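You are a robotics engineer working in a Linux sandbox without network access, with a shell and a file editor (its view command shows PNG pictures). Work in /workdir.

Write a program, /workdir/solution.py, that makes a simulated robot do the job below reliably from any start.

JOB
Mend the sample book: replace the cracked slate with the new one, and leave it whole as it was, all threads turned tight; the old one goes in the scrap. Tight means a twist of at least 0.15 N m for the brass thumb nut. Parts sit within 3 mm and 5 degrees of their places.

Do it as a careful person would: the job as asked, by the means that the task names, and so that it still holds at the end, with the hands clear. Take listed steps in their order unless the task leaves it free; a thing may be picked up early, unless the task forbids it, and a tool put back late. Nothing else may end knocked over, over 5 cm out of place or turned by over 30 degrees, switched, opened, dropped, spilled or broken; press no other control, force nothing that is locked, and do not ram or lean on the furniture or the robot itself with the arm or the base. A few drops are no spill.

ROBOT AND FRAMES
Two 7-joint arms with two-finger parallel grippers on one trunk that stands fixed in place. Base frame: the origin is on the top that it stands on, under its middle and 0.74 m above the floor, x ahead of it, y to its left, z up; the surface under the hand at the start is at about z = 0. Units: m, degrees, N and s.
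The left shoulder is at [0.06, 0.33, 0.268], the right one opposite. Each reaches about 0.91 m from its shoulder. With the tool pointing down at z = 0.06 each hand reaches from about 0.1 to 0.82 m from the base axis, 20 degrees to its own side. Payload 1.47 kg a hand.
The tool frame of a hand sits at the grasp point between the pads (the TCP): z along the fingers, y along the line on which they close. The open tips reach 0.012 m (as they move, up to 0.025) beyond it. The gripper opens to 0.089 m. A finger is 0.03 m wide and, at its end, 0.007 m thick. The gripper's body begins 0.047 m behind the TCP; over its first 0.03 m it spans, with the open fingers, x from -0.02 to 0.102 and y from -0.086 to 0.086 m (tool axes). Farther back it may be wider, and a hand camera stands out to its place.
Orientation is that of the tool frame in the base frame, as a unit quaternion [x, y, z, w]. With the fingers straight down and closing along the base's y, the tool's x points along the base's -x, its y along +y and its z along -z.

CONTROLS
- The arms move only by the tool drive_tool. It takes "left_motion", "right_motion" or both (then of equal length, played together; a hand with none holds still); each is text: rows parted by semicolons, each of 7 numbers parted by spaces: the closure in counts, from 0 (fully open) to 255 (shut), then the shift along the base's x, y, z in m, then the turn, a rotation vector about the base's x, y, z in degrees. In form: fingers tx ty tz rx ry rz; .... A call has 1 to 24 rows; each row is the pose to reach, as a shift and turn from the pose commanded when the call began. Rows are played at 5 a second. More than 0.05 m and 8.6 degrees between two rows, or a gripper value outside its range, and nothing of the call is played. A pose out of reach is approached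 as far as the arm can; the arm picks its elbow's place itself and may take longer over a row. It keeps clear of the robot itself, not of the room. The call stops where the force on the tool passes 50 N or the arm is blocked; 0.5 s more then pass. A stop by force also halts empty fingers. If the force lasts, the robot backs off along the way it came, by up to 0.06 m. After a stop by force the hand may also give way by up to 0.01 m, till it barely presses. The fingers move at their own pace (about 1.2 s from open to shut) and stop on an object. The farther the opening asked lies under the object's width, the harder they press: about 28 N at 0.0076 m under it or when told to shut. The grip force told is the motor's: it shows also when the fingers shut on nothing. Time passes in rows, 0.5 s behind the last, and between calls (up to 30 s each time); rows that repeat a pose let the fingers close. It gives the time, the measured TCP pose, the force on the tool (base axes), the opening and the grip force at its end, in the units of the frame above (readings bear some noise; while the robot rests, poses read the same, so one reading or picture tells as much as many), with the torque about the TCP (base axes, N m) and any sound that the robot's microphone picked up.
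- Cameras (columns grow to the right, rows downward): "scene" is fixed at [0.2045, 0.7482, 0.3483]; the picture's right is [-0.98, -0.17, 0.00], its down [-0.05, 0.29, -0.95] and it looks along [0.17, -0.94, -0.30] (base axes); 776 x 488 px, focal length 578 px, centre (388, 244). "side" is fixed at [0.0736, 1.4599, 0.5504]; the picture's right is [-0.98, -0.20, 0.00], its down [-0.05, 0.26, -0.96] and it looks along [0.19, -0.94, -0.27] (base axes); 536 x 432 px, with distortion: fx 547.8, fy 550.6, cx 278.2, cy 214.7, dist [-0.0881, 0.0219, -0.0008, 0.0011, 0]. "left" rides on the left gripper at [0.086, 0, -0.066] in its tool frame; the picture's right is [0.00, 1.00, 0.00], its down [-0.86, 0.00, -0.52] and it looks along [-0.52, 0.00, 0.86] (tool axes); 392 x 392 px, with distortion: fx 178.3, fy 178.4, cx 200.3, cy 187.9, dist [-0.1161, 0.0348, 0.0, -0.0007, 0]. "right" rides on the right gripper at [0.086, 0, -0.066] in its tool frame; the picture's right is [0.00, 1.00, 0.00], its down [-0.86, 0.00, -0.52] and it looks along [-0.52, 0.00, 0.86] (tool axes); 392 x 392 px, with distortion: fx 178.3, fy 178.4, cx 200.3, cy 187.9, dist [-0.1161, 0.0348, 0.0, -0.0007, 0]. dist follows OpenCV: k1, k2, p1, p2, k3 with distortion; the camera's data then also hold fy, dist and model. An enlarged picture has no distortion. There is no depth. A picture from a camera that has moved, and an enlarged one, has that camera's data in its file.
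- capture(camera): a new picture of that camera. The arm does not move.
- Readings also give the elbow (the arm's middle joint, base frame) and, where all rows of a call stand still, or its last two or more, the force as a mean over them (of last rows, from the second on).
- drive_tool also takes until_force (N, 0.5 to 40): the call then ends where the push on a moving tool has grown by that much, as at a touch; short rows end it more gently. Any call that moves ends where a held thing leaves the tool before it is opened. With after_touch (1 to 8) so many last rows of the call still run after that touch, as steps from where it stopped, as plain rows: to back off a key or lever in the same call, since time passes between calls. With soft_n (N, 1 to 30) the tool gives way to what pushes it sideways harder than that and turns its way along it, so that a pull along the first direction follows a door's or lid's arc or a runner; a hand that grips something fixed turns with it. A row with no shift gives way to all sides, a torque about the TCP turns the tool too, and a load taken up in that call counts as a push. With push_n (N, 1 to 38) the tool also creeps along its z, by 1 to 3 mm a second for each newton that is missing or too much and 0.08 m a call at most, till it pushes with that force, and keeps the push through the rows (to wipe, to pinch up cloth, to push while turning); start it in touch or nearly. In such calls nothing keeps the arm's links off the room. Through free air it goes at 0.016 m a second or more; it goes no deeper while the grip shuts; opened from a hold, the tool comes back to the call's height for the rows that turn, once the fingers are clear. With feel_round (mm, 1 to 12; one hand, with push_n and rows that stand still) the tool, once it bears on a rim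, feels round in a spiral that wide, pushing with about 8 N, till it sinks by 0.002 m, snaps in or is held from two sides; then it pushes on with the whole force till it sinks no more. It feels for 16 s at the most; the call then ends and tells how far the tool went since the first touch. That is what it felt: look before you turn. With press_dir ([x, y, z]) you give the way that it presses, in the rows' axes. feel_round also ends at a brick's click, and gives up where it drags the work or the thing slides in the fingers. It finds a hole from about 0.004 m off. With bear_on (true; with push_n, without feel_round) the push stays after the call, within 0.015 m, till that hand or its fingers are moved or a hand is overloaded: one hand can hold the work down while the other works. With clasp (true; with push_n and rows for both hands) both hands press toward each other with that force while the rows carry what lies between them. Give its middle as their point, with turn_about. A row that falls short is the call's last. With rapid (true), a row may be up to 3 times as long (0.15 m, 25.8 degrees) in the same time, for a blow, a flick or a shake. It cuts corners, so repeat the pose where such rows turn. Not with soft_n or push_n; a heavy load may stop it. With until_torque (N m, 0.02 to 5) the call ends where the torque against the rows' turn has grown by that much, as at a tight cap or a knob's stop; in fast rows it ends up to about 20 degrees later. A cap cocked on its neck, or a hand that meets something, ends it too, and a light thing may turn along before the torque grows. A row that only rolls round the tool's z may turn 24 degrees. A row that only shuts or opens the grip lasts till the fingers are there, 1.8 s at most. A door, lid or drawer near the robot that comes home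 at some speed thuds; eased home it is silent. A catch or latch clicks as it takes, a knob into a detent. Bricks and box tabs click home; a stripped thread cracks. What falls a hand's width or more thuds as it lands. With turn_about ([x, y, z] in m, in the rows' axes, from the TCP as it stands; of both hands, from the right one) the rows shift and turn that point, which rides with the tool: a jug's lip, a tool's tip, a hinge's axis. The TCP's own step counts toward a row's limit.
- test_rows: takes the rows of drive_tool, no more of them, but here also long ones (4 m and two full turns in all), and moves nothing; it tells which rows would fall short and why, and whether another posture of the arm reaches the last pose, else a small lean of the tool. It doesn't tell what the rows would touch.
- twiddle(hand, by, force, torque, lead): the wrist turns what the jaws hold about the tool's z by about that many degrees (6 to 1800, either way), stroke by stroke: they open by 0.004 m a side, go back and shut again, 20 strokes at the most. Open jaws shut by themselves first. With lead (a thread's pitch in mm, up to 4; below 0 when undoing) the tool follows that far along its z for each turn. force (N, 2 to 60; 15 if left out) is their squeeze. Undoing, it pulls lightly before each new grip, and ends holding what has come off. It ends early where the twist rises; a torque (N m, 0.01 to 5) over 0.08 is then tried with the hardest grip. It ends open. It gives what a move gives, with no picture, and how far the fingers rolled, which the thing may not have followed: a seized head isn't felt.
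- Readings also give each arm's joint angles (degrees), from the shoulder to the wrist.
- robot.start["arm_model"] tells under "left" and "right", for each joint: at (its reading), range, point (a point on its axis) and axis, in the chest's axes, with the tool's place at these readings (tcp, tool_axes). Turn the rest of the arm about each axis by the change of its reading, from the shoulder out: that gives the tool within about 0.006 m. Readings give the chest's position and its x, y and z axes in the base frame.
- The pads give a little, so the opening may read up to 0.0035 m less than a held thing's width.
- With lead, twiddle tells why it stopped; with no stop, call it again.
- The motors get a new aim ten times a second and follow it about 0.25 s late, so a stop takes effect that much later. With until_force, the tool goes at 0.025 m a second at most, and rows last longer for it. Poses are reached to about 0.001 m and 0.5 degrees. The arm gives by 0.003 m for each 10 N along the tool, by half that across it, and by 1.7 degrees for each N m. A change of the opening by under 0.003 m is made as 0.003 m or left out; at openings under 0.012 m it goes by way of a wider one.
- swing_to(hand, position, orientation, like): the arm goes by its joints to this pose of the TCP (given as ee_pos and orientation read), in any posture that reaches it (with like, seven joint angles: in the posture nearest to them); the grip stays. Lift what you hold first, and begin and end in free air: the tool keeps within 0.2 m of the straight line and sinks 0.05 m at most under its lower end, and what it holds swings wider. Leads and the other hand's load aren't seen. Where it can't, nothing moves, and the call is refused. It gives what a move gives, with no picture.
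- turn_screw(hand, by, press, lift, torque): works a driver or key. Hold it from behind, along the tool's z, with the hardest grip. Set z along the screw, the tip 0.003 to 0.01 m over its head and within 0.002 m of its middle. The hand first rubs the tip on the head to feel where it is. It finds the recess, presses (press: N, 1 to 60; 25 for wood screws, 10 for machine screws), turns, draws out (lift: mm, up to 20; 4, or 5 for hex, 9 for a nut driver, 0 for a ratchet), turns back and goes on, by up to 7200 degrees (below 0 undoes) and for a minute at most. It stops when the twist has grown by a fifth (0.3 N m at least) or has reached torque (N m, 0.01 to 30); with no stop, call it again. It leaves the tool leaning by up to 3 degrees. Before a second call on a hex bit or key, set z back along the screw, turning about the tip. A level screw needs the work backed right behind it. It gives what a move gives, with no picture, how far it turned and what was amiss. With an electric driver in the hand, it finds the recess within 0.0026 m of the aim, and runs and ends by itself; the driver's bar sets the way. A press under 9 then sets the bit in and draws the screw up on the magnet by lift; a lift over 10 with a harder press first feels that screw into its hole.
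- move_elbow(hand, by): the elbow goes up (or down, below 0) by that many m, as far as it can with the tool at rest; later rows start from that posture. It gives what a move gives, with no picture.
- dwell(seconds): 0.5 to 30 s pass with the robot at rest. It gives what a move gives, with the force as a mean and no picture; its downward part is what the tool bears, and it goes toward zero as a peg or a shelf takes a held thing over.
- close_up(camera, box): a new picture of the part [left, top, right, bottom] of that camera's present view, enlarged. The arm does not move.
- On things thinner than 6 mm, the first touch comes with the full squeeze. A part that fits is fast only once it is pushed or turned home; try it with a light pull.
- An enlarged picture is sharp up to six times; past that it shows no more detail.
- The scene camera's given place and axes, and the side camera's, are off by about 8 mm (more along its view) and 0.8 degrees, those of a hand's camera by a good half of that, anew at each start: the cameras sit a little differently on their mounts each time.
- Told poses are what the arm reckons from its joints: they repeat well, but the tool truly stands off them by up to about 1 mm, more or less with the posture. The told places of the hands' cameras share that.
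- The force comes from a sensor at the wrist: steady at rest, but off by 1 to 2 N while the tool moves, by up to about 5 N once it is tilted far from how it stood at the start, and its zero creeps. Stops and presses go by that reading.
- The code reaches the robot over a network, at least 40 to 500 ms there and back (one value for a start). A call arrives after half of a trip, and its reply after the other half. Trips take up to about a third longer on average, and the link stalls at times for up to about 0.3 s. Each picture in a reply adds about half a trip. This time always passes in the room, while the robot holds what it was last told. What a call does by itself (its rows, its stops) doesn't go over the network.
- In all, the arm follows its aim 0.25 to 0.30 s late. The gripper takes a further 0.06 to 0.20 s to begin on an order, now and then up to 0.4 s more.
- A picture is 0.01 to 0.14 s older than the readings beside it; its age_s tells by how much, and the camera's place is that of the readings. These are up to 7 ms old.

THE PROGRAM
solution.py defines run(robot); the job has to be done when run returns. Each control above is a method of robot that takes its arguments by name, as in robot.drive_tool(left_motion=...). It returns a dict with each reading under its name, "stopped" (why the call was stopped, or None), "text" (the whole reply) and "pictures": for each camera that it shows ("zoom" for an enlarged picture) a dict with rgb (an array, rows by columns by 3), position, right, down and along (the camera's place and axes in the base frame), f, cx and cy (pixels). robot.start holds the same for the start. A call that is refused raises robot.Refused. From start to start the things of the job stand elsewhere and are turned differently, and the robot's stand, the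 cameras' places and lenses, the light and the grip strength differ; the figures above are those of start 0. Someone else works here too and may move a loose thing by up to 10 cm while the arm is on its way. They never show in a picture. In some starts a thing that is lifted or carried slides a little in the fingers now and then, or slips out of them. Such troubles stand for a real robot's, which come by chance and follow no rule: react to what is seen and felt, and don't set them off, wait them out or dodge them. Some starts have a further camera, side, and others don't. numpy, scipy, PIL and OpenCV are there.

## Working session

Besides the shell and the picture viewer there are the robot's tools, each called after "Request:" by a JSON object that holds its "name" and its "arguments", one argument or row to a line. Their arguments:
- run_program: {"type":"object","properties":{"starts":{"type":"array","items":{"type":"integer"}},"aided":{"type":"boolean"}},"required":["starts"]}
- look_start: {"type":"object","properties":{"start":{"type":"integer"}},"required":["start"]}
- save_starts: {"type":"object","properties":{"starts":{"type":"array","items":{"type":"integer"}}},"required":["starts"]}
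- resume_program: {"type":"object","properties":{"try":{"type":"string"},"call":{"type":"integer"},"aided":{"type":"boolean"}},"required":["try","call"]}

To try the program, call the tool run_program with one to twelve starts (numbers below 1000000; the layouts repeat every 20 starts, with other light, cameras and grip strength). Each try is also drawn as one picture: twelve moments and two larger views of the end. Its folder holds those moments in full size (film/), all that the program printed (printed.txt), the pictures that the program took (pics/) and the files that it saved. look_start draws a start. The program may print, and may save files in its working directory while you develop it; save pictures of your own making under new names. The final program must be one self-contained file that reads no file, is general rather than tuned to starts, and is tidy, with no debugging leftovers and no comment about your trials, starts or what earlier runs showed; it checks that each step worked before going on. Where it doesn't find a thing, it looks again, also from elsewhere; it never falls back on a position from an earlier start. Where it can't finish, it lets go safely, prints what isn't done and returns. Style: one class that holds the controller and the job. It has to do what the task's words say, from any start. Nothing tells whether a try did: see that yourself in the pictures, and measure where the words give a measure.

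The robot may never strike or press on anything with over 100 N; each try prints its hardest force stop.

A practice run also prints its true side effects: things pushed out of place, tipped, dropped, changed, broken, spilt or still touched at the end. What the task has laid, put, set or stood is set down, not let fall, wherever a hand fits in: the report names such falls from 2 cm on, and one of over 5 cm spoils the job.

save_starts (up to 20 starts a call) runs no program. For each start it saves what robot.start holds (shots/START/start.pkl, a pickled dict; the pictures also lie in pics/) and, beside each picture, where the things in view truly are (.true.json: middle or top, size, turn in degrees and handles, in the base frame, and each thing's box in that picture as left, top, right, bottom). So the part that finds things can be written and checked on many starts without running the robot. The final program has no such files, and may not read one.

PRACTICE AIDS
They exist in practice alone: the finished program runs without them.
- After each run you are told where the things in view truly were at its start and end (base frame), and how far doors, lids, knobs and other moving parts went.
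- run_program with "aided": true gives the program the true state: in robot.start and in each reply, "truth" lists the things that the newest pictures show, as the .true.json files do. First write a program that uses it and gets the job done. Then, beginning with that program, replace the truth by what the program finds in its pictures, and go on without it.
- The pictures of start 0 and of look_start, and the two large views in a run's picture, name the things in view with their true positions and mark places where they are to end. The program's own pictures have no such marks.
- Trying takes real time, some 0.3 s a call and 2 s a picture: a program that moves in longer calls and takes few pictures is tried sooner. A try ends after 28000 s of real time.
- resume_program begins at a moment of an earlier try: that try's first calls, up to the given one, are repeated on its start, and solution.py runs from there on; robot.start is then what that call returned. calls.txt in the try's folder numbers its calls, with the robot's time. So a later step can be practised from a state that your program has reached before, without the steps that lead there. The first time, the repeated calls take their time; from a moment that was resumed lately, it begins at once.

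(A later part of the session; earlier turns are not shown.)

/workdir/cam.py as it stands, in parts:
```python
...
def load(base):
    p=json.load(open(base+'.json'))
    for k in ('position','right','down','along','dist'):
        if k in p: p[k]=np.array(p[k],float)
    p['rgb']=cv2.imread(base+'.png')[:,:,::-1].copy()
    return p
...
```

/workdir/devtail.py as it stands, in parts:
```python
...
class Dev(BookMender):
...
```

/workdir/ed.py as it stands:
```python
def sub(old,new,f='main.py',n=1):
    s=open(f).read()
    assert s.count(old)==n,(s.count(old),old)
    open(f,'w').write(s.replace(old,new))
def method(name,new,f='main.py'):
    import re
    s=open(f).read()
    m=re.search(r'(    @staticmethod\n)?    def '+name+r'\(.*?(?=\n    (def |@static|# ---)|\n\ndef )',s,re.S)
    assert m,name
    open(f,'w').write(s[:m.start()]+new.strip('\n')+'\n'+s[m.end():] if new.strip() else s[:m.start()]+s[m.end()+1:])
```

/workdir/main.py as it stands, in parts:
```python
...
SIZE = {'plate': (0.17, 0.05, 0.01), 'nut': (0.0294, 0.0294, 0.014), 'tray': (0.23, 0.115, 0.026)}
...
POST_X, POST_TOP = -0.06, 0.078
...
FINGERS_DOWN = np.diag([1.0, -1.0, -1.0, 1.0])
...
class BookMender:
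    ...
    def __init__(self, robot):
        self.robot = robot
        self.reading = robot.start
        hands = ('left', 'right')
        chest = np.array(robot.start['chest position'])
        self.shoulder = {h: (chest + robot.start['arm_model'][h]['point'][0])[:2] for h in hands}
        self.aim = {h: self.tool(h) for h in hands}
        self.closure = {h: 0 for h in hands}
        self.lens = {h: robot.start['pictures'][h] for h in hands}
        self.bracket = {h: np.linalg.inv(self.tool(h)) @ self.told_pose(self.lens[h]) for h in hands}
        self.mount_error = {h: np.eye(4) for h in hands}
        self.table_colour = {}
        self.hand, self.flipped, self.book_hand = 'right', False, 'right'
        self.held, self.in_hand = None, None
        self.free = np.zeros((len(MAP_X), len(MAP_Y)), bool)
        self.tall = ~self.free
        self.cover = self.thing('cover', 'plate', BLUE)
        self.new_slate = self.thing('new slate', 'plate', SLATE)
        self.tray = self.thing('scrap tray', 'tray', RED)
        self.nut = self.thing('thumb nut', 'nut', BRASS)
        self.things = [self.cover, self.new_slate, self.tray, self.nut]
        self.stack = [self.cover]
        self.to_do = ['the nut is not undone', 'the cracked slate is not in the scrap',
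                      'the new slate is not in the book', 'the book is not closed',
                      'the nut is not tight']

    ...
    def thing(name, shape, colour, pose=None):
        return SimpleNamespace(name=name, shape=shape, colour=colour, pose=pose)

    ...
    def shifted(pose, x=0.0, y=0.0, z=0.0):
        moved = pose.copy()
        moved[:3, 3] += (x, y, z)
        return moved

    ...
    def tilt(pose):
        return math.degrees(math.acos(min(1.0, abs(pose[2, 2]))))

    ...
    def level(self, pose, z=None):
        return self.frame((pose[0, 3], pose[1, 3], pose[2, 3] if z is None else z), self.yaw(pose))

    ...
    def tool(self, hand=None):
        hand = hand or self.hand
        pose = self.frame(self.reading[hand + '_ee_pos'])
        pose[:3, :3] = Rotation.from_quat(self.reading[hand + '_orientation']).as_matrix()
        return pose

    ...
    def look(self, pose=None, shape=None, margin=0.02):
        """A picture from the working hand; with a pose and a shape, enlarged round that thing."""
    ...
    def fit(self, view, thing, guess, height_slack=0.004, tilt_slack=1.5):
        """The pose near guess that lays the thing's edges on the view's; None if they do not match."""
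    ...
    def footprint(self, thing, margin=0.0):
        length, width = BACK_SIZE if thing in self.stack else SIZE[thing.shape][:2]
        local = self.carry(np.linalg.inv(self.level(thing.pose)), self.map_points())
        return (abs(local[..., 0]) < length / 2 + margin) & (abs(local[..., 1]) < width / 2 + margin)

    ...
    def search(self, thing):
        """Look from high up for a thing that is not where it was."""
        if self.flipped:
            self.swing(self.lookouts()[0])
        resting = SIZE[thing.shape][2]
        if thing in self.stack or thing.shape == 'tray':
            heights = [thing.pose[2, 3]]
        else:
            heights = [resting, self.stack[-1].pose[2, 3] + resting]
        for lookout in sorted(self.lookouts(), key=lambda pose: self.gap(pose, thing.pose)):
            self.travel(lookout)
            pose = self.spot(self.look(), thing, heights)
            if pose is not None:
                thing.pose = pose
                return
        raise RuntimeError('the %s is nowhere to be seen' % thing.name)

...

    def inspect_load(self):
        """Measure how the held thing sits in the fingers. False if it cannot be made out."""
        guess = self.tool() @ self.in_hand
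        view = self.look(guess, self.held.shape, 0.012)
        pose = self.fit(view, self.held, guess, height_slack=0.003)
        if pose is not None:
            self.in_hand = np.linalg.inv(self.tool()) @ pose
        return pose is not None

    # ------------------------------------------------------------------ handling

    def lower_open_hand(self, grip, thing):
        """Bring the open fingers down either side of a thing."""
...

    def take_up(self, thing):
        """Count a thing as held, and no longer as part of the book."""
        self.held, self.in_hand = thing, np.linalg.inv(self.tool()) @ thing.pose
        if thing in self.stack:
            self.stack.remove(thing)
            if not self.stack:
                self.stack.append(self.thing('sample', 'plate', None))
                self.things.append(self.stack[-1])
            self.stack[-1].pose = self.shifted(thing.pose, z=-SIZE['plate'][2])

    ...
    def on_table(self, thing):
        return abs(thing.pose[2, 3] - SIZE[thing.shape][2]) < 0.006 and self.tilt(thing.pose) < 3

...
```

```bash
cd /workdir && sed -n 800,1200p main.py; cat devtail.py; cat ed.py; cat lg.sh
```

```text
        self.held, self.in_hand = thing, np.linalg.inv(self.tool()) @ thing.pose
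        if thing in self.stack:
            self.stack.remove(thing)
            if not self.stack:
                self.stack.append(self.thing('sample', 'plate', None))
                self.things.append(self.stack[-1])
            self.stack[-1].pose = self.shifted(thing.pose, z=-SIZE['plate'][2])

    def pick(self, thing):
        """Take a thing that has just been located, and lift it straight up."""
        in_book = thing in self.stack
        if not in_book and self.on_table(thing):
            thing.pose = self.level(thing.pose, SIZE[thing.shape][2])
        grip = self.grip_pose(thing.pose, thing.shape, self.approach(thing)[2])
        self.lower_open_hand(grip, thing)
        unloaded = self.force()
        self.close_on(thing)
        x, y, _ = (self.force() - unloaded) / SIDE_STIFFNESS
        self.take_up(thing)
        lift = POST_TOP + 0.02 - thing.pose[2, 3] if in_book else 0.01
        self.move(self.shifted(grip, x, y, 0.002))
        if self.move(self.shifted(grip, x, y, lift), step=0.005, until_force=7.0):
            raise RuntimeError('the %s is caught' % thing.name)
        self.rise()

    def let_go(self):
        thing, self.held = self.held, None
        thing.pose = self.level(self.tool() @ self.in_hand)
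        self.set_opening(OPENING[thing.shape])
        self.move(self.shifted(self.aim[self.hand], z=0.025), step=0.008)
        self.rise()

    def lay_down(self, over, floor):
        """Lay the held thing level under the tool pose over, on a floor at this height. False if it is blocked."""
        self.travel(over)
        clear = 0.012 if self.inspect_load() else 0.04
        lying = self.level(self.tool() @ self.in_hand, floor + SIZE[self.held.shape][2])
        goal = lying @ np.linalg.inv(self.in_hand)
        self.move(self.shifted(goal, z=0.06))
        if not self.move(self.shifted(goal, z=clear), step=0.005, until_force=3.0):
            if not self.move(self.shifted(goal, z=-0.006), step=0.0015, until_force=3.0):
                raise RuntimeError('the %s found nothing to rest on' % self.held.name)
        if self.tool()[2, 3] > goal[2, 3] + clear / 2:
            self.rise()
            return False
        self.let_go()
        return True

    def lay_aside(self):
        """Lay the held thing on a free part of the table."""
        thing = self.held
        for _ in range(3):
            if self.lay_down(self.free_spot(thing), 0.0):
                return
            thing.pose = self.tool() @ self.in_hand
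            self.free &= ~self.footprint(thing)
        raise RuntimeError('no free place was found for the %s' % thing.name)

    def probe(self, goal, top, bottom):
        """Sink in small steps from top to bottom above goal, yielding to side forces.

        Gives the goal as corrected, the height reached, and the force met there, or None.
        """
        self.move(self.shifted(goal, z=top), step=0.004, rest=3)
        unloaded = self.force()
        for height in np.arange(top - 0.0013, bottom - 0.0007, -0.0013):
            self.move(self.shifted(goal, z=height), rest=3)
            push = self.force() - unloaded
            if push[2] > 1.5:
                return goal, height, push
            if np.linalg.norm(push[:2]) > 1.0:
                goal = self.shifted(goal, *push[:2] / SIDE_STIFFNESS)
        return goal, bottom, None

    def feed_over(self, goal, tip, pivot=None):
        """Work the held thing's hole down over a tip at this height above goal; gives the goal as corrected.

        With a pivot, the thing is already on the post there, and can only swing about it.
        """
        if pivot is None:
            rounds = [(radius * math.cos(angle), radius * math.sin(angle))
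                      for radius, count in ((0.0018, 6), (0.0035, 10)) for angle in np.arange(count) * math.tau / count]
        else:
            along = (goal[:2, 3] - pivot) / np.linalg.norm(goal[:2, 3] - pivot)
            across = np.array([-along[1], along[0]])
            rounds = [side * radius * across for radius in (0.0015, 0.003, 0.0045) for side in (-1, 1)]

        def corrected(pose, shift):
            if pivot is None:
                return self.shifted(pose, *shift)
            swing = self.frame((*pivot, 0), math.degrees(shift @ across / (PIN_X - POST_X)))
            return self.shifted(swing @ self.frame((*-pivot, 0)) @ pose, *(shift @ along) * along)

        for offset in [(0.0, 0.0)] + rounds:
            trial = corrected(goal, np.array(offset))
            for _ in range(5):
                trial, height, push = self.probe(trial, tip + 0.002, tip - 0.0032)
                if push is None:
                    return trial
                self.move(self.shifted(trial, z=tip + 0.002))
                sideways = np.linalg.norm(push[:2])
                if sideways < 0.45:
                    break
                trial = corrected(trial, 0.0006 * push[:2] / sideways)
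        raise RuntimeError('the %s does not go on' % self.held.name)

    def line_up(self, seat):
        """Hold the load just over the post; gives the tool pose that would put it at seat, and the post's height."""
        depth = SIZE[self.held.shape][2]
        tip = POST_TOP - (seat[2, 3] - depth)
        for _ in range(3):
            self.travel(self.shifted(seat @ np.linalg.inv(self.in_hand), z=tip + 0.012))
            before = self.in_hand
            if not self.inspect_load() or self.tilt(self.in_hand) > 12:
                break
            if self.gap(before, self.in_hand) < 0.003:
                return seat @ np.linalg.inv(self.in_hand), tip
        name = self.held.name
        self.lay_aside()
        raise RuntimeError('the %s has shifted in the fingers' % name)

    def thread_plate(self):
        """Put the held plate on the book's post and pin, and let go once it lies on the stack."""
        plate, top = self.held, self.stack[-1]
        way = 0 if self.in_hand[0, 0] > 0 else 180
        if (self.hand, self.flipped) != (self.book_hand, False) or way not in self.ways(top.pose, self.hand):
            return self.lay_aside()
        self.locate_past_load(top, way, 0.09)
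        seat = self.shifted(top.pose, z=SIZE['plate'][2])
        goal, tip = self.line_up(seat)
        goal = self.feed_over(goal, tip)
        post = self.carry(goal @ self.in_hand, (POST_X, 0, 0))[:2]
        goal = self.feed_over(goal, tip - (POST_TOP - PIN_TOP), post)
        if not self.move(self.shifted(goal, z=0.004), step=0.003, until_force=4.0):
            self.move(self.shifted(goal, z=-0.004), step=0.001, until_force=3.0)
        if abs(self.tool()[2, 3] - goal[2, 3]) > 0.003:
            raise RuntimeError('the %s does not go home' % plate.name)
        self.let_go()

    def scrap_plate(self):
        """Lay the held plate in the middle of the tray."""
        if self.flipped or not self.reaches(self.tray.pose[:2, 3]):
            return self.lay_aside()
        self.locate_past_load(self.tray, self.ways(self.tray.pose, self.hand)[0], 0.125)
        over = self.grip_pose(self.tray.pose, 'plate', self.ways(self.tray.pose, self.hand)[0])
        if not self.lay_down(self.at_height(over @ self.frame((-self.in_hand[0, 3], 0, 0)), TRAVEL_HEIGHT), TRAY_FLOOR):
            raise RuntimeError('something is in the way in the tray')

    # ------------------------------------------------------------------ the nut

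    def roll(self, angle, rise, step=22.0, rest=0, **guard):
        start = self.aim[self.hand]
        return self.move(self.shifted(start @ self.frame((0, 0, 0), -angle), z=rise), turn_step=step, rest=rest, **guard)

    def unscrew(self):
        """Turn the nut off its post, stroke by stroke, under a light pull that tells when it is free."""
        nut, pull, lead = self.nut, 0.0012, THREAD_PITCH * STROKE / 360
        height = max(nut.pose[2, 3], COVER_TOP + SIZE['nut'][2])
        grip = self.upright(nut.pose[:2, 3], height + GRIP_HEIGHT['nut'], self.polar(nut.pose[:2, 3])[1] - STROKE / 2)
        self.travel(self.at_height(grip, TRAVEL_HEIGHT))
        self.lower_open_hand(grip, nut)
        for _ in range(24):
            self.move(grip, turn_step=22.0, rest=3)
            unloaded = self.force()
            self.close_on(nut)
            self.roll(10.0, pull)
            self.roll(STROKE - 10.0, lead, rest=3)
            if (self.force() - unloaded)[2] > -1.8:
                if not self.move(self.shifted(self.aim[self.hand], z=0.008), step=0.001, until_force=3.0):
                    nut.pose = self.level(self.shifted(self.tool(), z=pull - GRIP_HEIGHT['nut']))
                    self.take_up(nut)
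                    return self.rise()
            self.set_opening(OPENING['nut'])
            grip = self.shifted(grip, z=lead)
        raise RuntimeError('the nut does not come off')

    def screw_on(self):
        """Put the held nut on the post and turn it until it is tight."""
        nut, cover = self.nut, self.stack[-1]
        if (self.hand, self.flipped) != (self.book_hand, False):
            return self.lay_aside()
        self.locate_past_load(cover, self.ways(cover.pose, self.hand)[0], 0.05)
        post = self.carry(cover.pose, (POST_X, 0, SIZE['nut'][2] + THREAD_LENGTH))
        start = self.polar(post[:2])[1] + STROKE / 2
        goal, tip = self.line_up(self.frame(post, start + self.yaw(FINGERS_DOWN @ self.in_hand)))
        goal = self.feed_over(goal, tip)
        goal, height, push = self.probe(goal, 0.001, -0.004)
        self.held, nut.pose = None, self.level(self.tool() @ self.in_hand)
        lead = THREAD_PITCH * STROKE / 360
        self.roll(-STROKE, -lead, step=12.0, rest=3, until_torque=0.12)
        grip = self.upright(nut.pose[:2, 3], nut.pose[2, 3] + GRIP_HEIGHT['nut'], start)
        for _ in range(24):
            self.set_opening(OPENING['nut'])
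            grip = self.shifted(grip, z=-lead)
            self.move(grip, turn_step=22.0, rest=3)
            self.close_on(nut)
            if self.roll(-STROKE, -lead, step=12.0, rest=3, until_torque=0.12):
                break
        for _ in range(6):
            self.roll(-3.0, 0.0, rest=3)
        self.set_opening(OPENING['nut'])
        nut.pose = self.level(nut.pose, COVER_TOP + SIZE['nut'][2])
        self.rise()

    # ------------------------------------------------------------------ the job

    def on_table(self, thing):
        return abs(thing.pose[2, 3] - SIZE[thing.shape][2]) < 0.006 and self.tilt(thing.pose) < 3

    def aside(self, thing):
        return self.on_table(thing) and not self.in_tray(thing)

    def in_tray(self, thing):
        corners = self.carry(np.linalg.inv(self.tray.pose) @ thing.pose, self.corners(*SIZE[thing.shape][:2]))
        return bool(np.all(abs(corners[:, :2]) < np.array(SIZE['tray'][:2]) / 2) and np.all(corners[:, 2] < 0))

    def in_book(self, plate):
        seat = self.shifted(self.stack[-1].pose, z=SIZE['plate'][2])
        if self.gap(plate.pose, seat) > 0.004 or np.linalg.norm(self.turn(plate.pose, seat)) > 3:
            return False
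        plate.pose = self.level(plate.pose, seat[2, 3])
        self.stack.append(plate)
        return True

    def recover(self):
        """After a mishap, get the hand clear, with its load if it still has one."""
        if self.held is None and self.closure[self.hand] == 255:
            self.set_opening(max(self.width() + 0.014, OPENING['nut']))
        self.rise()

    def attempt(self, step, tries=3):
        """Repeat a step until it reports success."""
        for _ in range(tries):
            try:
                if step() is not False:
                    return
            except (RuntimeError, self.robot.Refused) as trouble:
                print('Trying again:', trouble)
                self.recover()
        raise RuntimeError('a step failed %d times' % tries)

    def bring(self, thing, arrived, put):
        """Move a thing with put until a picture shows that it has arrived."""
        def step():
            if self.held is None:
                self.locate(thing)
                if arrived(thing):
                    return True
                self.pick(thing)
            put()
            return False

        self.attempt(step, tries=9)

    def open_book(self):
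        """Take off the nut and the plates down to the cracked slate; gives the plates laid aside."""
        self.locate(self.cover)
        self.nut.pose = self.cover.pose @ self.frame((POST_X, 0, SIZE['nut'][2]))
        self.locate(self.nut)
        self.unscrew()
        self.bring(self.nut, self.aside, self.lay_aside)
        self.to_do.pop(0)
        lifted = []
        while True:
            plate = self.stack[-1]
            self.attempt(lambda: self.locate(plate))
            if np.linalg.norm((plate.colour - SLATE)[:2]) < 0.15:
                return lifted
            self.bring(plate, self.aside, self.lay_aside)
            lifted.append(plate)

    def mend(self):
        self.hand = 'left'
        self.rise(SWING_HEIGHT)
        self.hand = 'right'
        self.rise(SWING_HEIGHT)
        self.hand = 'left'
        self.rest_arm()
        self.hand = 'right'
        self.survey()
        self.attempt(self.calibrate)
        if not all(self.reaches(self.carry(self.cover.pose, (x, 0, 0))[:2]) for x in (0.0, POST_X)):
            self.book_hand = 'left'
            self.take_posture('left', False, self.upright((0.32, 0.1), 0, -40))
            self.attempt(self.calibrate)
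        lifted = self.open_book()
        cracked = self.stack[-1]
        cracked.name, cracked.colour = 'cracked slate', self.new_slate.colour
        self.bring(cracked, self.in_tray, self.scrap_plate)
        self.to_do.pop(0)
        self.bring(self.new_slate, self.in_book, self.thread_plate)
        self.to_do.pop(0)
        for plate in reversed(lifted):
            self.bring(plate, self.in_book, self.thread_plate)
        self.to_do.pop(0)
        self.locate(self.nut)
        self.pick(self.nut)
        self.screw_on()
        self.to_do.pop(0)

    def run(self):
        try:
            self.mend()
        except (RuntimeError, self.robot.Refused) as trouble:
            print('Stopped:', trouble)
        print('Not done: ' + '; '.join(self.to_do) if self.to_do else 'The book is mended.')


def run(robot):
    BookMender(robot).run()


import pickle, traceback, sys
class Dev(BookMender):
    NAMES={'cover':'sample book cover','new slate':'new slate','scrap tray':'scrap tray','thumb nut':'brass thumb nut','cracked slate':'cracked slate'}
    def __init__(s,robot):
        s.f=open('log.txt','w'); s.n=0; s.k=0; s.T={}; s.tape=[]; s.live=not hasattr(robot,'replay')
        super().__init__(robot)
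        s.keep('start',{},robot.start)
    def keep(s,c,a,r):
        for t in r.get('truth',[]): s.T[t['name']]=t
        if not s.live: return
        r=dict(r); r['pictures']={k:{**p,'rgb':cv2.imencode('.png',np.asarray(p['rgb']))[1]} for k,p in (r.get('pictures') or {}).items()}
        s.tape.append((c,a,r))
    def log(s,*a): print(*a,file=s.f,flush=True)
    def P(s,p):
        if p is None: return None
        return '(%.1f %.1f %.1f y%.2f t%.2f,%.2f)'%(*(p[:3,3]*1000),s.yaw(p),math.degrees(p[2,0]),math.degrees(p[2,1]))
    def call(s,control,**a):
        s.n+=1
        try: r=super().call(control,**a)
        except Exception as e:
            s.log(s.n,control,'REFUSED',e); s.tape.append((control,a,str(e))); raise
        s.keep(control,a,r); h=s.hand
        if 'right_ee_pos' in r:
            ex={k:(v[:160] if isinstance(v,str) else v) for k,v in r.items() if not k.startswith(('left_','right_','chest','truth','text','pictures','time_s','right joints','left joints')) and v is not None}
            fr=sys._getframe(1); st=[]
            while fr and len(st)<2:
                n=fr.f_code.co_name
                if n not in('play','move','call','wrapped'): st.append(n)
                fr=fr.f_back
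            s.log(s.n,'%.0fs'%r['time_s'],'<'.join(st),h[0],s.P(s.tool()),'F',s.force().round(1).tolist(),'M',r[h+'_moment'],'w%.1f'%(1000*s.width()),'q',[round(x) for x in r[h+'_joint angles']],ex or '')
        return r
    def fit(s,view,thing,guess,**k):
        p=super().fit(view,thing,guess,**k); s.k+=1
        t=s.T.get(s.NAMES.get(thing.name))
        s.log('   fit',s.k,thing.name,s.P(p),'guess',s.P(guess),('truth %s %s %s'%(t['centre'],t['yaw'],t['tilt'])) if t else '')
        im=np.uint8(view.rgb[...,::-1]*(0.6+0.4*s.clear_for(view,thing)[...,None])).copy(); q=guess if p is None else p
        for x in s.project(view,s.carry(q,s.edges(view,thing.shape,q)[0])): cv2.circle(im,tuple(int(round(np.clip(y,-99,999)*16)) for y in x),10,(0,0,255) if p is None else (0,255,0),-1,cv2.LINE_AA,4)
        cv2.imwrite('fit%03d.jpg'%s.k,im)
        return p
    def calibrate(s):
        super().calibrate(); e=s.mount_error[s.hand]; s.log('   mount',(e[:3,3]*1000).round(1),Rotation.from_matrix(e[:3,:3]).as_rotvec(degrees=True).round(2),s.P(s.cover.pose))
    def inspect_load(s):
        ok=super().inspect_load(); s.log('   in hand',ok,s.P(FINGERS_DOWN@s.in_hand)); return ok
    def probe(s,goal,top,bottom):
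        s.log('   probe',s.P(goal),'%.1f..%.1f'%(top*1e3,bottom*1e3)); r=super().probe(goal,top,bottom); s.log('   ->%.1f'%(r[1]*1e3),r[2]); return r
    def recover(s):
        s.log('   TROUBLE',sys.exc_info()[1]); return super().recover()
    def free_spot(s,thing):
        p=super().free_spot(thing); im=np.dstack([s.free*255,(~s.tall)*255,(~s.taken(thing))*255]).astype(np.uint8)
        i=((p[:2,3]-(MAP_X[0],MAP_Y[0]))/CELL).astype(int); cv2.circle(im,(int(i[1]),int(i[0])),3,(0,0,255),-1); cv2.imwrite('map%03d.png'%s.n,im[::-1,::-1]); return p
def run(robot):
    d=Dev(robot)
    try: d.run()
    except Exception: traceback.print_exc(file=sys.stdout)
    print('calls',d.n,'time',d.reading['time_s'])
    if d.live: pickle.dump(d.tape,open('tape.pkl','wb'))
def sub(old,new,f='main.py',n=1):
    s=open(f).read()
    assert s.count(old)==n,(s.count(old),old)
    open(f,'w').write(s.replace(old,new))
def method(name,new,f='main.py'):
    import re
    s=open(f).read()
    m=re.search(r'(    @staticmethod\n)?    def '+name+r'\(.*?(?=\n    (def |@static|# ---)|\n\ndef )',s,re.S)
    assert m,name
    open(f,'w').write(s[:m.start()]+new.strip('\n')+'\n'+s[m.end():] if new.strip() else s[:m.start()]+s[m.end()+1:])
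#!/bin/bash
# lg.sh run from to
awk -v a=$2 -v b=$3 '/^[0-9]/{n=$1} n>=a && n<=b' runs/$1/log.txt | sed -E 's/ q \[[^]]*\]//; s/ guess \([^)]*\)//; s/, /,/g' | cut -c1-${4:-190}
```

```bash
cd /workdir && ls runs | tail -3 && ./lg.sh 016_start15 168 206 200
```

```text
014_start9
015_start8
016_start15
168 291s lay_down<scrap_plate r (418.6 106.4 88.5 y73.74 t0.32,0.53) F [-0.1,0.3,-2.4] M [-0.05,-0.01,-0.01] w49.9 
169 294s lay_down<scrap_plate r (418.4 106.3 39.5 y73.74 t0.32,0.53) F [-0.1,0.1,-2.4] M [-0.03,0.0,-0.02] w49.9 
170 297s lay_down<scrap_plate r (418.8 106.5 28.7 y73.74 t0.32,0.53) F [-0.2,0.2,-1.9] M [-0.12,0.03,-0.02] w49.9 {'stopped': "stopped in row 11 (right hand): the force on the tool changed by as much 
171 298s set_opening<let_go r (419.0 106.7 28.9 y73.74 t0.32,0.53) F [-0.1,0.3,-0.6] M [-0.05,-0.01,-0.02] w66.3 
172 300s let_go<lay_down r (419.0 106.3 53.9 y73.74 t0.32,0.53) F [0.0,0.2,-0.2] M [-0.04,0.0,-0.02] w66.3 
173 301s rise<let_go r (418.5 106.3 139.9 y73.74 t0.57,0.57) F [-0.1,0.2,-0.3] M [-0.05,0.0,-0.02] w66.3 
174 302s travel<locate r (420.5 106.9 139.9 y73.74 t0.39,-0.14) F [0.1,0.2,-0.3] M [-0.04,0.01,-0.02] w66.3 
   fit 24 cracked slate (419.6 107.0 14.1 y-106.42 t0.30,-0.41) truth [0.419,0.108,0.009] -106.0 0
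176 307s travel<locate r (408.0 -198.0 139.8 y-25.65 t0.31,-0.19) F [0.2,0.2,-0.2] M [-0.05,0.03,-0.02] w66.3 
   fit 25 new slate (410.5 -193.4 10.6 y153.76 t-0.27,-0.38) truth [0.41,-0.192,0.005] 154.0 0
178 308s set_opening<lower_open_hand r (408.1 -197.7 139.9 y-25.54 t0.42,-0.21) F [0.1,0.3,-0.1] M [-0.03,0.01,-0.01] w66.3 
179 310s lower_open_hand<pick r (409.9 -192.7 54.0 y-26.02 t0.11,-0.03) F [0.0,0.2,0.2] M [-0.04,0.0,-0.02] w66.3 
180 312s lower_open_hand<pick r (410.3 -193.7 24.7 y-26.13 t0.22,-0.05) F [0.2,0.2,0.2] M [-0.06,0.04,-0.01] w66.3 
181 314s set_opening<close_on r (410.6 -193.6 25.1 y-26.02 t0.34,-0.08) F [0.1,0.0,0.6] M [-0.11,-0.08,0.02] w49.9 
182 315s pick<step r (410.2 -193.5 25.0 y-26.02 t0.22,-0.05) F [0.3,0.0,-1.4] M [-0.02,0.04,-0.01] w49.9 
183 316s pick<step r (410.4 -193.6 34.8 y-26.02 t0.22,-0.05) F [0.0,0.2,-2.4] M [-0.04,0.0,-0.01] w49.9 
184 318s rise<pick r (410.1 -193.5 139.9 y-26.13 t0.22,-0.05) F [0.0,0.4,-2.6] M [-0.08,0.0,-0.02] w49.9 
185 323s travel<locate_past_load r (337.8 -102.1 139.9 y98.76 t0.16,0.01) F [0.2,0.0,-2.5] M [-0.02,0.04,-0.02] w49.9 
   fit 26 sample (244.3 -91.2 36.6 y-81.04 t-0.02,-0.12) 
187 325s travel<line_up r (244.5 -91.2 114.7 y99.24 t0.66,-0.11) F [-0.1,0.4,-2.5] M [-0.08,-0.02,-0.01] w49.9 
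   fit 27 new slate (245.3 -92.4 100.9 y-81.05 t-0.17,-0.39) truth [0.244,-0.092,0.095] -81.0 0
   in hand True (-1.5 -0.6 -13.8 y179.70 t0.49,-0.28)
   probe (243.4 -89.9 60.0 y99.26 t0.48,0.28) 43.8..38.6
189 327s probe<probe r (243.6 -90.2 103.9 y99.25 t1.04,0.17) F [0.0,0.3,-2.4] M [-0.04,0.0,-0.01] w49.9 
190 329s probe<probe r (243.7 -90.2 102.4 y99.25 t1.04,0.17) F [0.1,0.3,-2.4] M [-0.08,0.0,-0.01] w49.9 
191 330s probe<probe r (243.8 -90.2 101.6 y99.25 t0.88,0.15) F [0.1,0.3,-2.4] M [-0.06,0.0,-0.01] w49.9 
192 332s probe<probe r (243.7 -90.2 100.0 y99.25 t1.04,0.17) F [0.2,0.2,-2.3] M [-0.04,0.02,0.0] w49.9 
193 334s probe<probe r (243.7 -90.3 98.6 y99.25 t0.88,0.15) F [0.2,0.3,-2.4] M [-0.05,-0.01,-0.01] w49.9 
   ->38.6 None
   probe (243.4 -89.9 60.0 y99.26 t0.48,0.28) 30.6..25.4
194 335s probe<probe r (243.7 -90.0 90.7 y99.25 t1.04,0.17) F [0.0,0.5,-2.3] M [-0.03,-0.01,-0.01] w49.9 
195 337s probe<probe r (243.7 -90.0 89.1 y99.25 t1.04,0.17) F [0.2,0.3,-2.3] M [-0.02,0.05,-0.01] w49.9 
196 338s probe<probe r (243.6 -90.0 87.9 y99.25 t1.04,0.17) F [0.3,0.5,-2.2] M [-0.02,0.05,-0.02] w49.9 
197 340s probe<probe r (243.6 -90.1 87.2 y99.25 t1.04,0.17) F [0.4,0.6,-2.3] M [-0.05,0.02,-0.03] w49.9 
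198 342s probe<probe r (243.7 -90.0 85.2 y99.25 t1.04,0.17) F [0.5,0.7,-2.4] M [-0.03,0.02,-0.02] w49.9 
   ->25.4 None
199 344s thread_plate<step r (243.7 -89.8 64.2 y99.25 t1.04,0.17) F [0.1,0.7,-2.3] M [-0.02,-0.03,-0.03] w49.9 
200 346s thread_plate<step r (243.7 -89.9 61.8 y99.08 t0.56,0.13) F [0.5,0.9,-2.5] M [-0.07,0.01,-0.04] w49.9 {'stopped': "stopped in row 5 (right hand): the force on the tool changed by as much as wa
201 347s set_opening<let_go r (243.7 -89.9 61.8 y99.08 t0.56,0.13) F [0.2,0.3,-0.4] M [-0.08,0.0,-0.01] w66.3 
202 349s let_go<thread_plate r (243.6 -90.0 87.1 y99.08 t0.63,0.21) F [0.3,0.3,0.1] M [-0.05,0.03,-0.02] w66.3 
203 350s rise<let_go r (243.6 -89.8 139.6 y99.08 t0.63,0.21) F [-0.2,0.2,0.0] M [-0.04,-0.03,-0.01] w66.3 
   fit 28 new slate (244.4 -91.5 46.3 y-81.14 t0.43,-0.33) truth [0.244,-0.091,0.041] -81.0 0
205 353s travel<locate r (319.6 -332.1 139.6 y110.11 t0.07,0.09) F [0.1,0.3,-0.1] M [-0.06,0.01,-0.01] w66.3 
   fit 29 sample (320.3 -332.2 10.2 y-70.13 t0.52,-0.38) 
```

```bash
cd /workdir && cat > e.py <<'EOF'
from ed import *
sub("        self.stack = [self.cover]\n","        self.top = self.cover\n")
sub("BACK_SIZE if thing in self.stack else","BACK_SIZE if thing is self.top else")
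sub("if thing in self.stack or thing.shape == 'tray':","if thing is self.top or thing.shape == 'tray':")
method('take_up','''
    def take_up(self, thing):
        """Count a thing as held, and no longer as part of the book."""
        self.held, self.in_hand = thing, np.linalg.inv(self.tool()) @ thing.pose
        if thing is self.top:
            self.top = self.thing('sample', 'plate', None, self.shifted(thing.pose, z=-SIZE['plate'][2]))
            self.things.append(self.top)
''')
sub("""        in_book = thing in self.stack
        if not in_book and self.on_table(thing):
""","""        on_table = self.on_table(thing)
        if on_table:
""")
sub("lift = POST_TOP + 0.02 - thing.pose[2, 3] if in_book else 0.01","lift = 0.01 if on_table else max(0.01, POST_TOP + 0.02 - thing.pose[2, 3])")
sub("""        plate.pose = self.level(plate.pose, seat[2, 3])
        self.stack.append(plate)
""","""        plate.pose, self.top = self.level(plate.pose, seat[2, 3]), plate
""")
s=open('main.py').read().replace('self.stack[-1]','self.top'); open('main.py','w').write(s)
method('inspect_load','''
    def inspect_load(self):
        """Measure how the held thing sits in the fingers. False if it cannot be made out."""
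        guess = self.tool() @ self.in_hand
        pose = self.fit(self.look(guess, self.held.shape, 0.012), self.held, guess, height_slack=0.003)
        if pose is None:
            return False
        self.in_hand = np.linalg.inv(self.tool()) @ pose
        if self.tilt(self.in_hand) < 1.5:
            self.in_hand = FINGERS_DOWN @ self.level(FINGERS_DOWN @ self.in_hand)
        return True
''')
EOF
python3 e.py && grep -n "stack" main.py
python3 - <<'EOF'
s=open('/workdir/devtail.py').read()
s=s.replace('''def run(robot):
    d=Dev(robot)''','''class Replay:
    def __init__(s,robot,run,n):
        s.robot=robot; s.tape=pickle.load(open('/workdir/runs/%s/tape.pkl'%run,'rb')); s.n=n; s.i=0
        s.Refused=robot.Refused; s.start=s.dec(s.tape[0][2])
    def dec(s,r):
        r=dict(r); r['pictures']={k:{**p,'rgb':cv2.imdecode(p['rgb'],1)} for k,p in r['pictures'].items()}; return r
    def __getattr__(s,name):
        if name=='replay': raise AttributeError(name)
        def f(**a):
            s.i+=1
            if s.i>s.n: return getattr(s.robot,name)(**a)
            c,a0,r=s.tape[s.i]
            if c!=name or a0!=a: print('REPLAY DIFFERS at',s.i,c,name)
            assert c==name
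            if isinstance(r,str): raise s.Refused(r)
            return s.dec(r)
        return f
def run(robot):
    import os
    if os.path.exists('/workdir/resume.txt') and robot.start['time_s']>0:
        a=open('/workdir/resume.txt').read().split(); robot=Replay(robot,a[0],int(a[1]))
    d=Dev(robot)''')
open('/workdir/devtail.py','w').write(s)
EOF
cat main.py devtail.py > solution.py; tail -3 runs/016_start15/calls.txt | cut -c1-150
```

```text
236:        bends = np.stack(np.meshgrid(MAP_X[::6], MAP_Y[::6]), -1).reshape(-1, 2)
237:        bends = np.vstack([(start + end) / 2, bends])
312:        axes = np.column_stack([picture['right'], picture['down'], picture['along']])
331:        return np.stack([lens['f'] * x + lens['cx'], lens.get('fy', lens['f']) * y + lens['cy']], -1) - 0.5
358:        colours = np.dstack([red - green, blue - green, green])
392:        box = np.vstack([self.corners(length + 0.008, width + 0.004, z) for z in (0.001, -depth)])
427:        pixels = self.project(view, np.dstack([grid, np.full(grid.shape[:2], height)]))
470:            outward = np.column_stack([np.cos(angles), np.sin(angles), np.zeros(len(angles))])
479:        return (np.vstack([rim[~wall_shows], label + LABEL_CENTRE]), np.vstack([outward[~wall_shows], -from_label]),
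502:        across = np.column_stack([-along[:, 1], along[:, 0]]) / (np.linalg.norm(along, axis=1)[:, None] + 1e-9)
568:        return np.stack(np.meshgrid(MAP_X, MAP_Y, [0.0], indexing='ij'), -1)[:, :, 0]
921:        """Put the held plate on the book's post and pin, and let go once it lies on the stack."""
204 349.9 s close_up
205 352.7 s drive_tool
206 352.9 s close_up
```

Request:
{"name": "run_program", "arguments": {
  "starts": [15],
  "aided": true
}}

```text
start 15: the program ran to its end; ended at 426 s after 260 calls; force stops 0; side effects: none; picture: runs/017_start15/film.png
truly, at the start (base frame, m): sample book back middle [0.244, -0.09, 0.039], turned -81.0 degrees; cork sample middle [0.244, -0.09, 0.021], turned -81.0 degrees; brick sample middle [0.244, -0.09, 0.031], turned -81.0 degrees; new slate middle [0.41, -0.192, 0.005], turned 154.0 degrees; oak sample middle [0.244, -0.09, 0.051], turned -81.0 degrees; sample book cover middle [0.244, -0.09, 0.061], turned -81.0 degrees; brass thumb nut middle [0.235, -0.03, 0.073], turned -81.0 degrees; cracked slate middle [0.244, -0.09, 0.041], turned -81.0 degrees; scrap top [0.42, 0.108, 0.004], turned -106.0 degrees; scrap tray middle [0.42, 0.108, 0.013], turned -106.0 degrees; sample book leaflet middle [0.669, -0.11, 0.133], turned -100.0 degrees
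truly, at the end (base frame, m): sample book back middle [0.245, -0.091, 0.039], turned -81.0 degrees; cork sample middle [0.245, -0.091, 0.021], turned -81.0 degrees; brick sample middle [0.245, -0.091, 0.031], turned -81.0 degrees; new slate middle [0.245, -0.091, 0.041], turned -81.0 degrees; oak sample middle [0.17, -0.086, 0.005], turned -83.0 degrees; sample book cover middle [0.239, 0.151, 0.005], turned -80.0 degrees; brass thumb nut middle [0.161, 0.061, 0.007], turned 3.0 degrees; cracked slate middle [0.421, 0.109, 0.009], turned -106.0 degrees; scrap top [0.42, 0.108, 0.004], turned -106.0 degrees; scrap tray middle [0.42, 0.108, 0.013], turned -106.0 degrees
Trying again: the sample left the fingers
Trying again: the fingers met something on the way to the sample
Trying again: the fingers met something on the way to the sample
Trying again: the fingers met something on the way to the sample
Trying again: the fingers met something on the way to the sample
Trying again: the fingers met something on the way to the sample
Trying again: the fingers met something on the way to the sample
Trying again: the fingers met something on the way to the sample
Trying again: the fingers met something on the way to the sample
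Stopped: a step failed 9 times
Not done: the book is not closed; the nut is not tight
calls 260 time 425.7
```

```bash
cd /workdir; ./lg.sh 017_start15 204 226 200
```

```text
204 352s travel<locate r (320.0 -331.6 139.5 y109.95 t0.23,0.12) F [0.1,0.2,-0.2] M [-0.04,0.01,-0.01] w66.3 
   fit 29 sample (320.0 -331.2 10.1 y-70.07 t0.52,-0.49) 
206 353s set_opening<lower_open_hand r (320.1 -331.4 139.5 y109.95 t0.13,0.19) F [0.1,0.3,-0.1] M [-0.09,0.01,-0.01] w66.3 
207 355s lower_open_hand<pick r (319.4 -331.4 54.2 y109.95 t0.16,0.03) F [-0.2,0.4,-0.3] M [-0.07,-0.03,-0.01] w66.3 
208 357s lower_open_hand<pick r (319.9 -331.7 23.7 y109.95 t0.23,0.12) F [-0.1,0.2,-0.1] M [-0.05,-0.01,-0.01] w66.3 
209 359s set_opening<close_on r (319.9 -331.6 24.0 y109.95 t0.13,0.19) F [-0.0,0.2,0.3] M [-0.06,0.01,-0.01] w49.9 
210 360s pick<step r (320.0 -331.5 25.9 y109.95 t0.13,0.19) F [-0.1,0.4,-0.4] M [-0.08,0.0,-0.01] w49.9 
211 361s pick<step r (319.9 -331.7 34.6 y109.95 t0.13,0.19) F [0.0,0.3,-0.9] M [-0.06,0.01,-0.02] w49.9 
212 362s rise<pick r (319.1 -331.3 139.7 y109.95 t0.07,0.09) F [0.1,0.3,-0.8] M [-0.05,0.01,-0.01] w49.9 
213 365s travel<locate_past_load r (336.9 -103.1 139.8 y99.01 t0.25,-0.06) F [0.0,0.1,-0.7] M [-0.03,0.0,-0.01] w49.9 
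   fit 30 new slate (244.4 -92.1 46.7 y-81.29 t0.11,-0.07) truth [0.244,-0.091,0.041] -81.0 0
215 367s travel<line_up r (244.0 -92.7 113.5 y98.92 t0.06,0.25) F [0.2,0.4,-0.1] M [-0.07,0.04,-0.01] w33.5 {'stopped': 'stopped in row 5 (right hand): the held thing left the tool; the commanded pose
   TROUBLE the sample left the fingers
216 369s set_opening<recover r (243.9 -92.7 113.4 y98.92 t0.06,0.25) F [0.1,0.2,0.0] M [-0.04,0.02,-0.01] w47.2 
217 370s rise<recover r (244.0 -92.8 140.6 y98.92 t0.22,0.26) F [0.3,0.4,0.2] M [-0.07,0.04,-0.01] w47.2 
   fit 31 sample None 
   fit 32 sample None 
   fit 33 sample (170.4 -87.5 10.5 y-83.29 t0.36,-0.37) 
220 373s travel<locate r (170.2 -87.9 139.7 y96.81 t0.08,0.09) F [0.1,0.5,0.0] M [-0.09,0.01,-0.01] w47.2 
   fit 34 sample (170.5 -87.5 10.1 y-83.25 t0.53,-0.22) 
222 374s set_opening<lower_open_hand r (170.5 -87.8 139.8 y96.81 t0.08,0.09) F [0.1,0.2,0.0] M [-0.03,0.03,0.0] w66.3 
223 376s lower_open_hand<pick r (170.3 -87.8 54.3 y96.81 t0.16,0.01) F [0.1,0.3,0.1] M [-0.05,0.01,0.0] w66.3 
224 378s lower_open_hand<pick r (170.8 -87.6 35.1 y96.65 t-0.01,0.16) F [0.2,-1.2,1.6] M [-0.08,-0.05,-0.05] w66.3 {'stopped': "stopped in row 6 (right hand): the force on the tool changed by as much 
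   TROUBLE the fingers met something on the way to the sample
225 380s rise<recover r (170.4 -88.2 140.2 y96.81 t0.24,0.10) F [0.2,0.2,0.0] M [-0.06,0.04,-0.01] w66.3 
   fit 35 sample (170.6 -87.3 10.2 y-83.24 t0.44,-0.56) 
```

View /workdir/runs/017_start15/film.png

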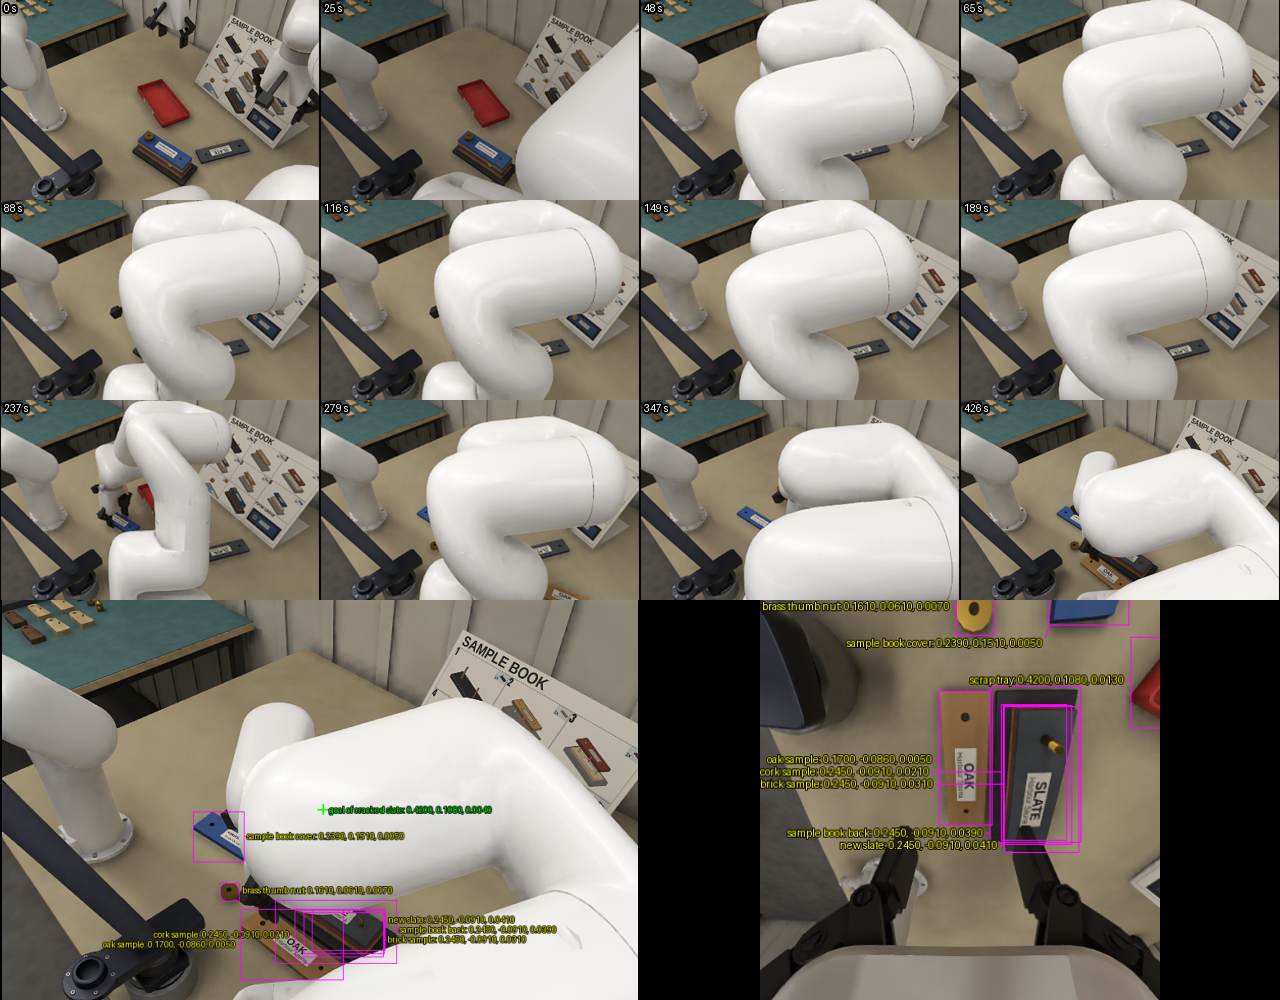

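```bash
cd /workdir && python3 - <<'EOF'
import pickle
t=pickle.load(open('runs/017_start15/tape.pkl','rb'))
for i in (215,216):
    c,a,r=t[i]; print(c,a); print(r['text'][:1500]); print([ (x['name'],x['centre'],x['yaw'],x['tilt']) for x in r.get('truth',[])])
EOF
ls runs/017_start15 | grep -v fit | head -20
```

```text
calls.txt
film
film.png
log.txt
map104.png
map124.png
map143.png
pics
printed.txt
solution.pyTraceback (most recent call last):
  File "<stdin>", line 2, in <module>
FileNotFoundError: [Errno 2] No such file or directory: 'runs/017_start15/tape.pkl'
```

```bash
cd /workdir && ls -la runs/016_start15 | grep -v "fit0" | head -20; ls runs/017_start15/pics | head -5; ls runs/017_start15/pics | wc -l; ls -la runs/01[0-5]*/*.pkl 2>/dev/null | head; sed -n 213,217p runs/017_start15/calls.txt
```

```text
total 2572
drwxr-xr-x  4 agent agent    4096 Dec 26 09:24 .
drwxr-xr-x 23 agent agent    4096 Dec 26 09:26 ..
-rw-r--r--  1 agent agent    4503 Jan  1  1970 calls.txt
drwxr-xr-x  2 agent agent    4096 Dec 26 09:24 film
-rw-r--r--  1 agent agent 1353318 Jan  1  1970 film.png
-rw-r--r--  1 agent agent   31499 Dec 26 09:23 log.txt
-rw-r--r--  1 agent agent    2010 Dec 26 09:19 map104.png
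-rw-r--r--  1 agent agent    2034 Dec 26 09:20 map124.png
-rw-r--r--  1 agent agent    2081 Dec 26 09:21 map143.png
drwxr-xr-x  2 agent agent    4096 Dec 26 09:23 pics
-rw-r--r--  1 agent agent     840 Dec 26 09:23 printed.txt
-rw-r--r--  1 agent agent   60148 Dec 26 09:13 solution.py
000_left.json
000_left.png
000_right.json
000_right.png
000_scene.json
94
213 365.1 s drive_tool
214 365.3 s close_up
215 367.2 s drive_tool
216 368.9 s drive_tool
217 369.9 s drive_tool
```

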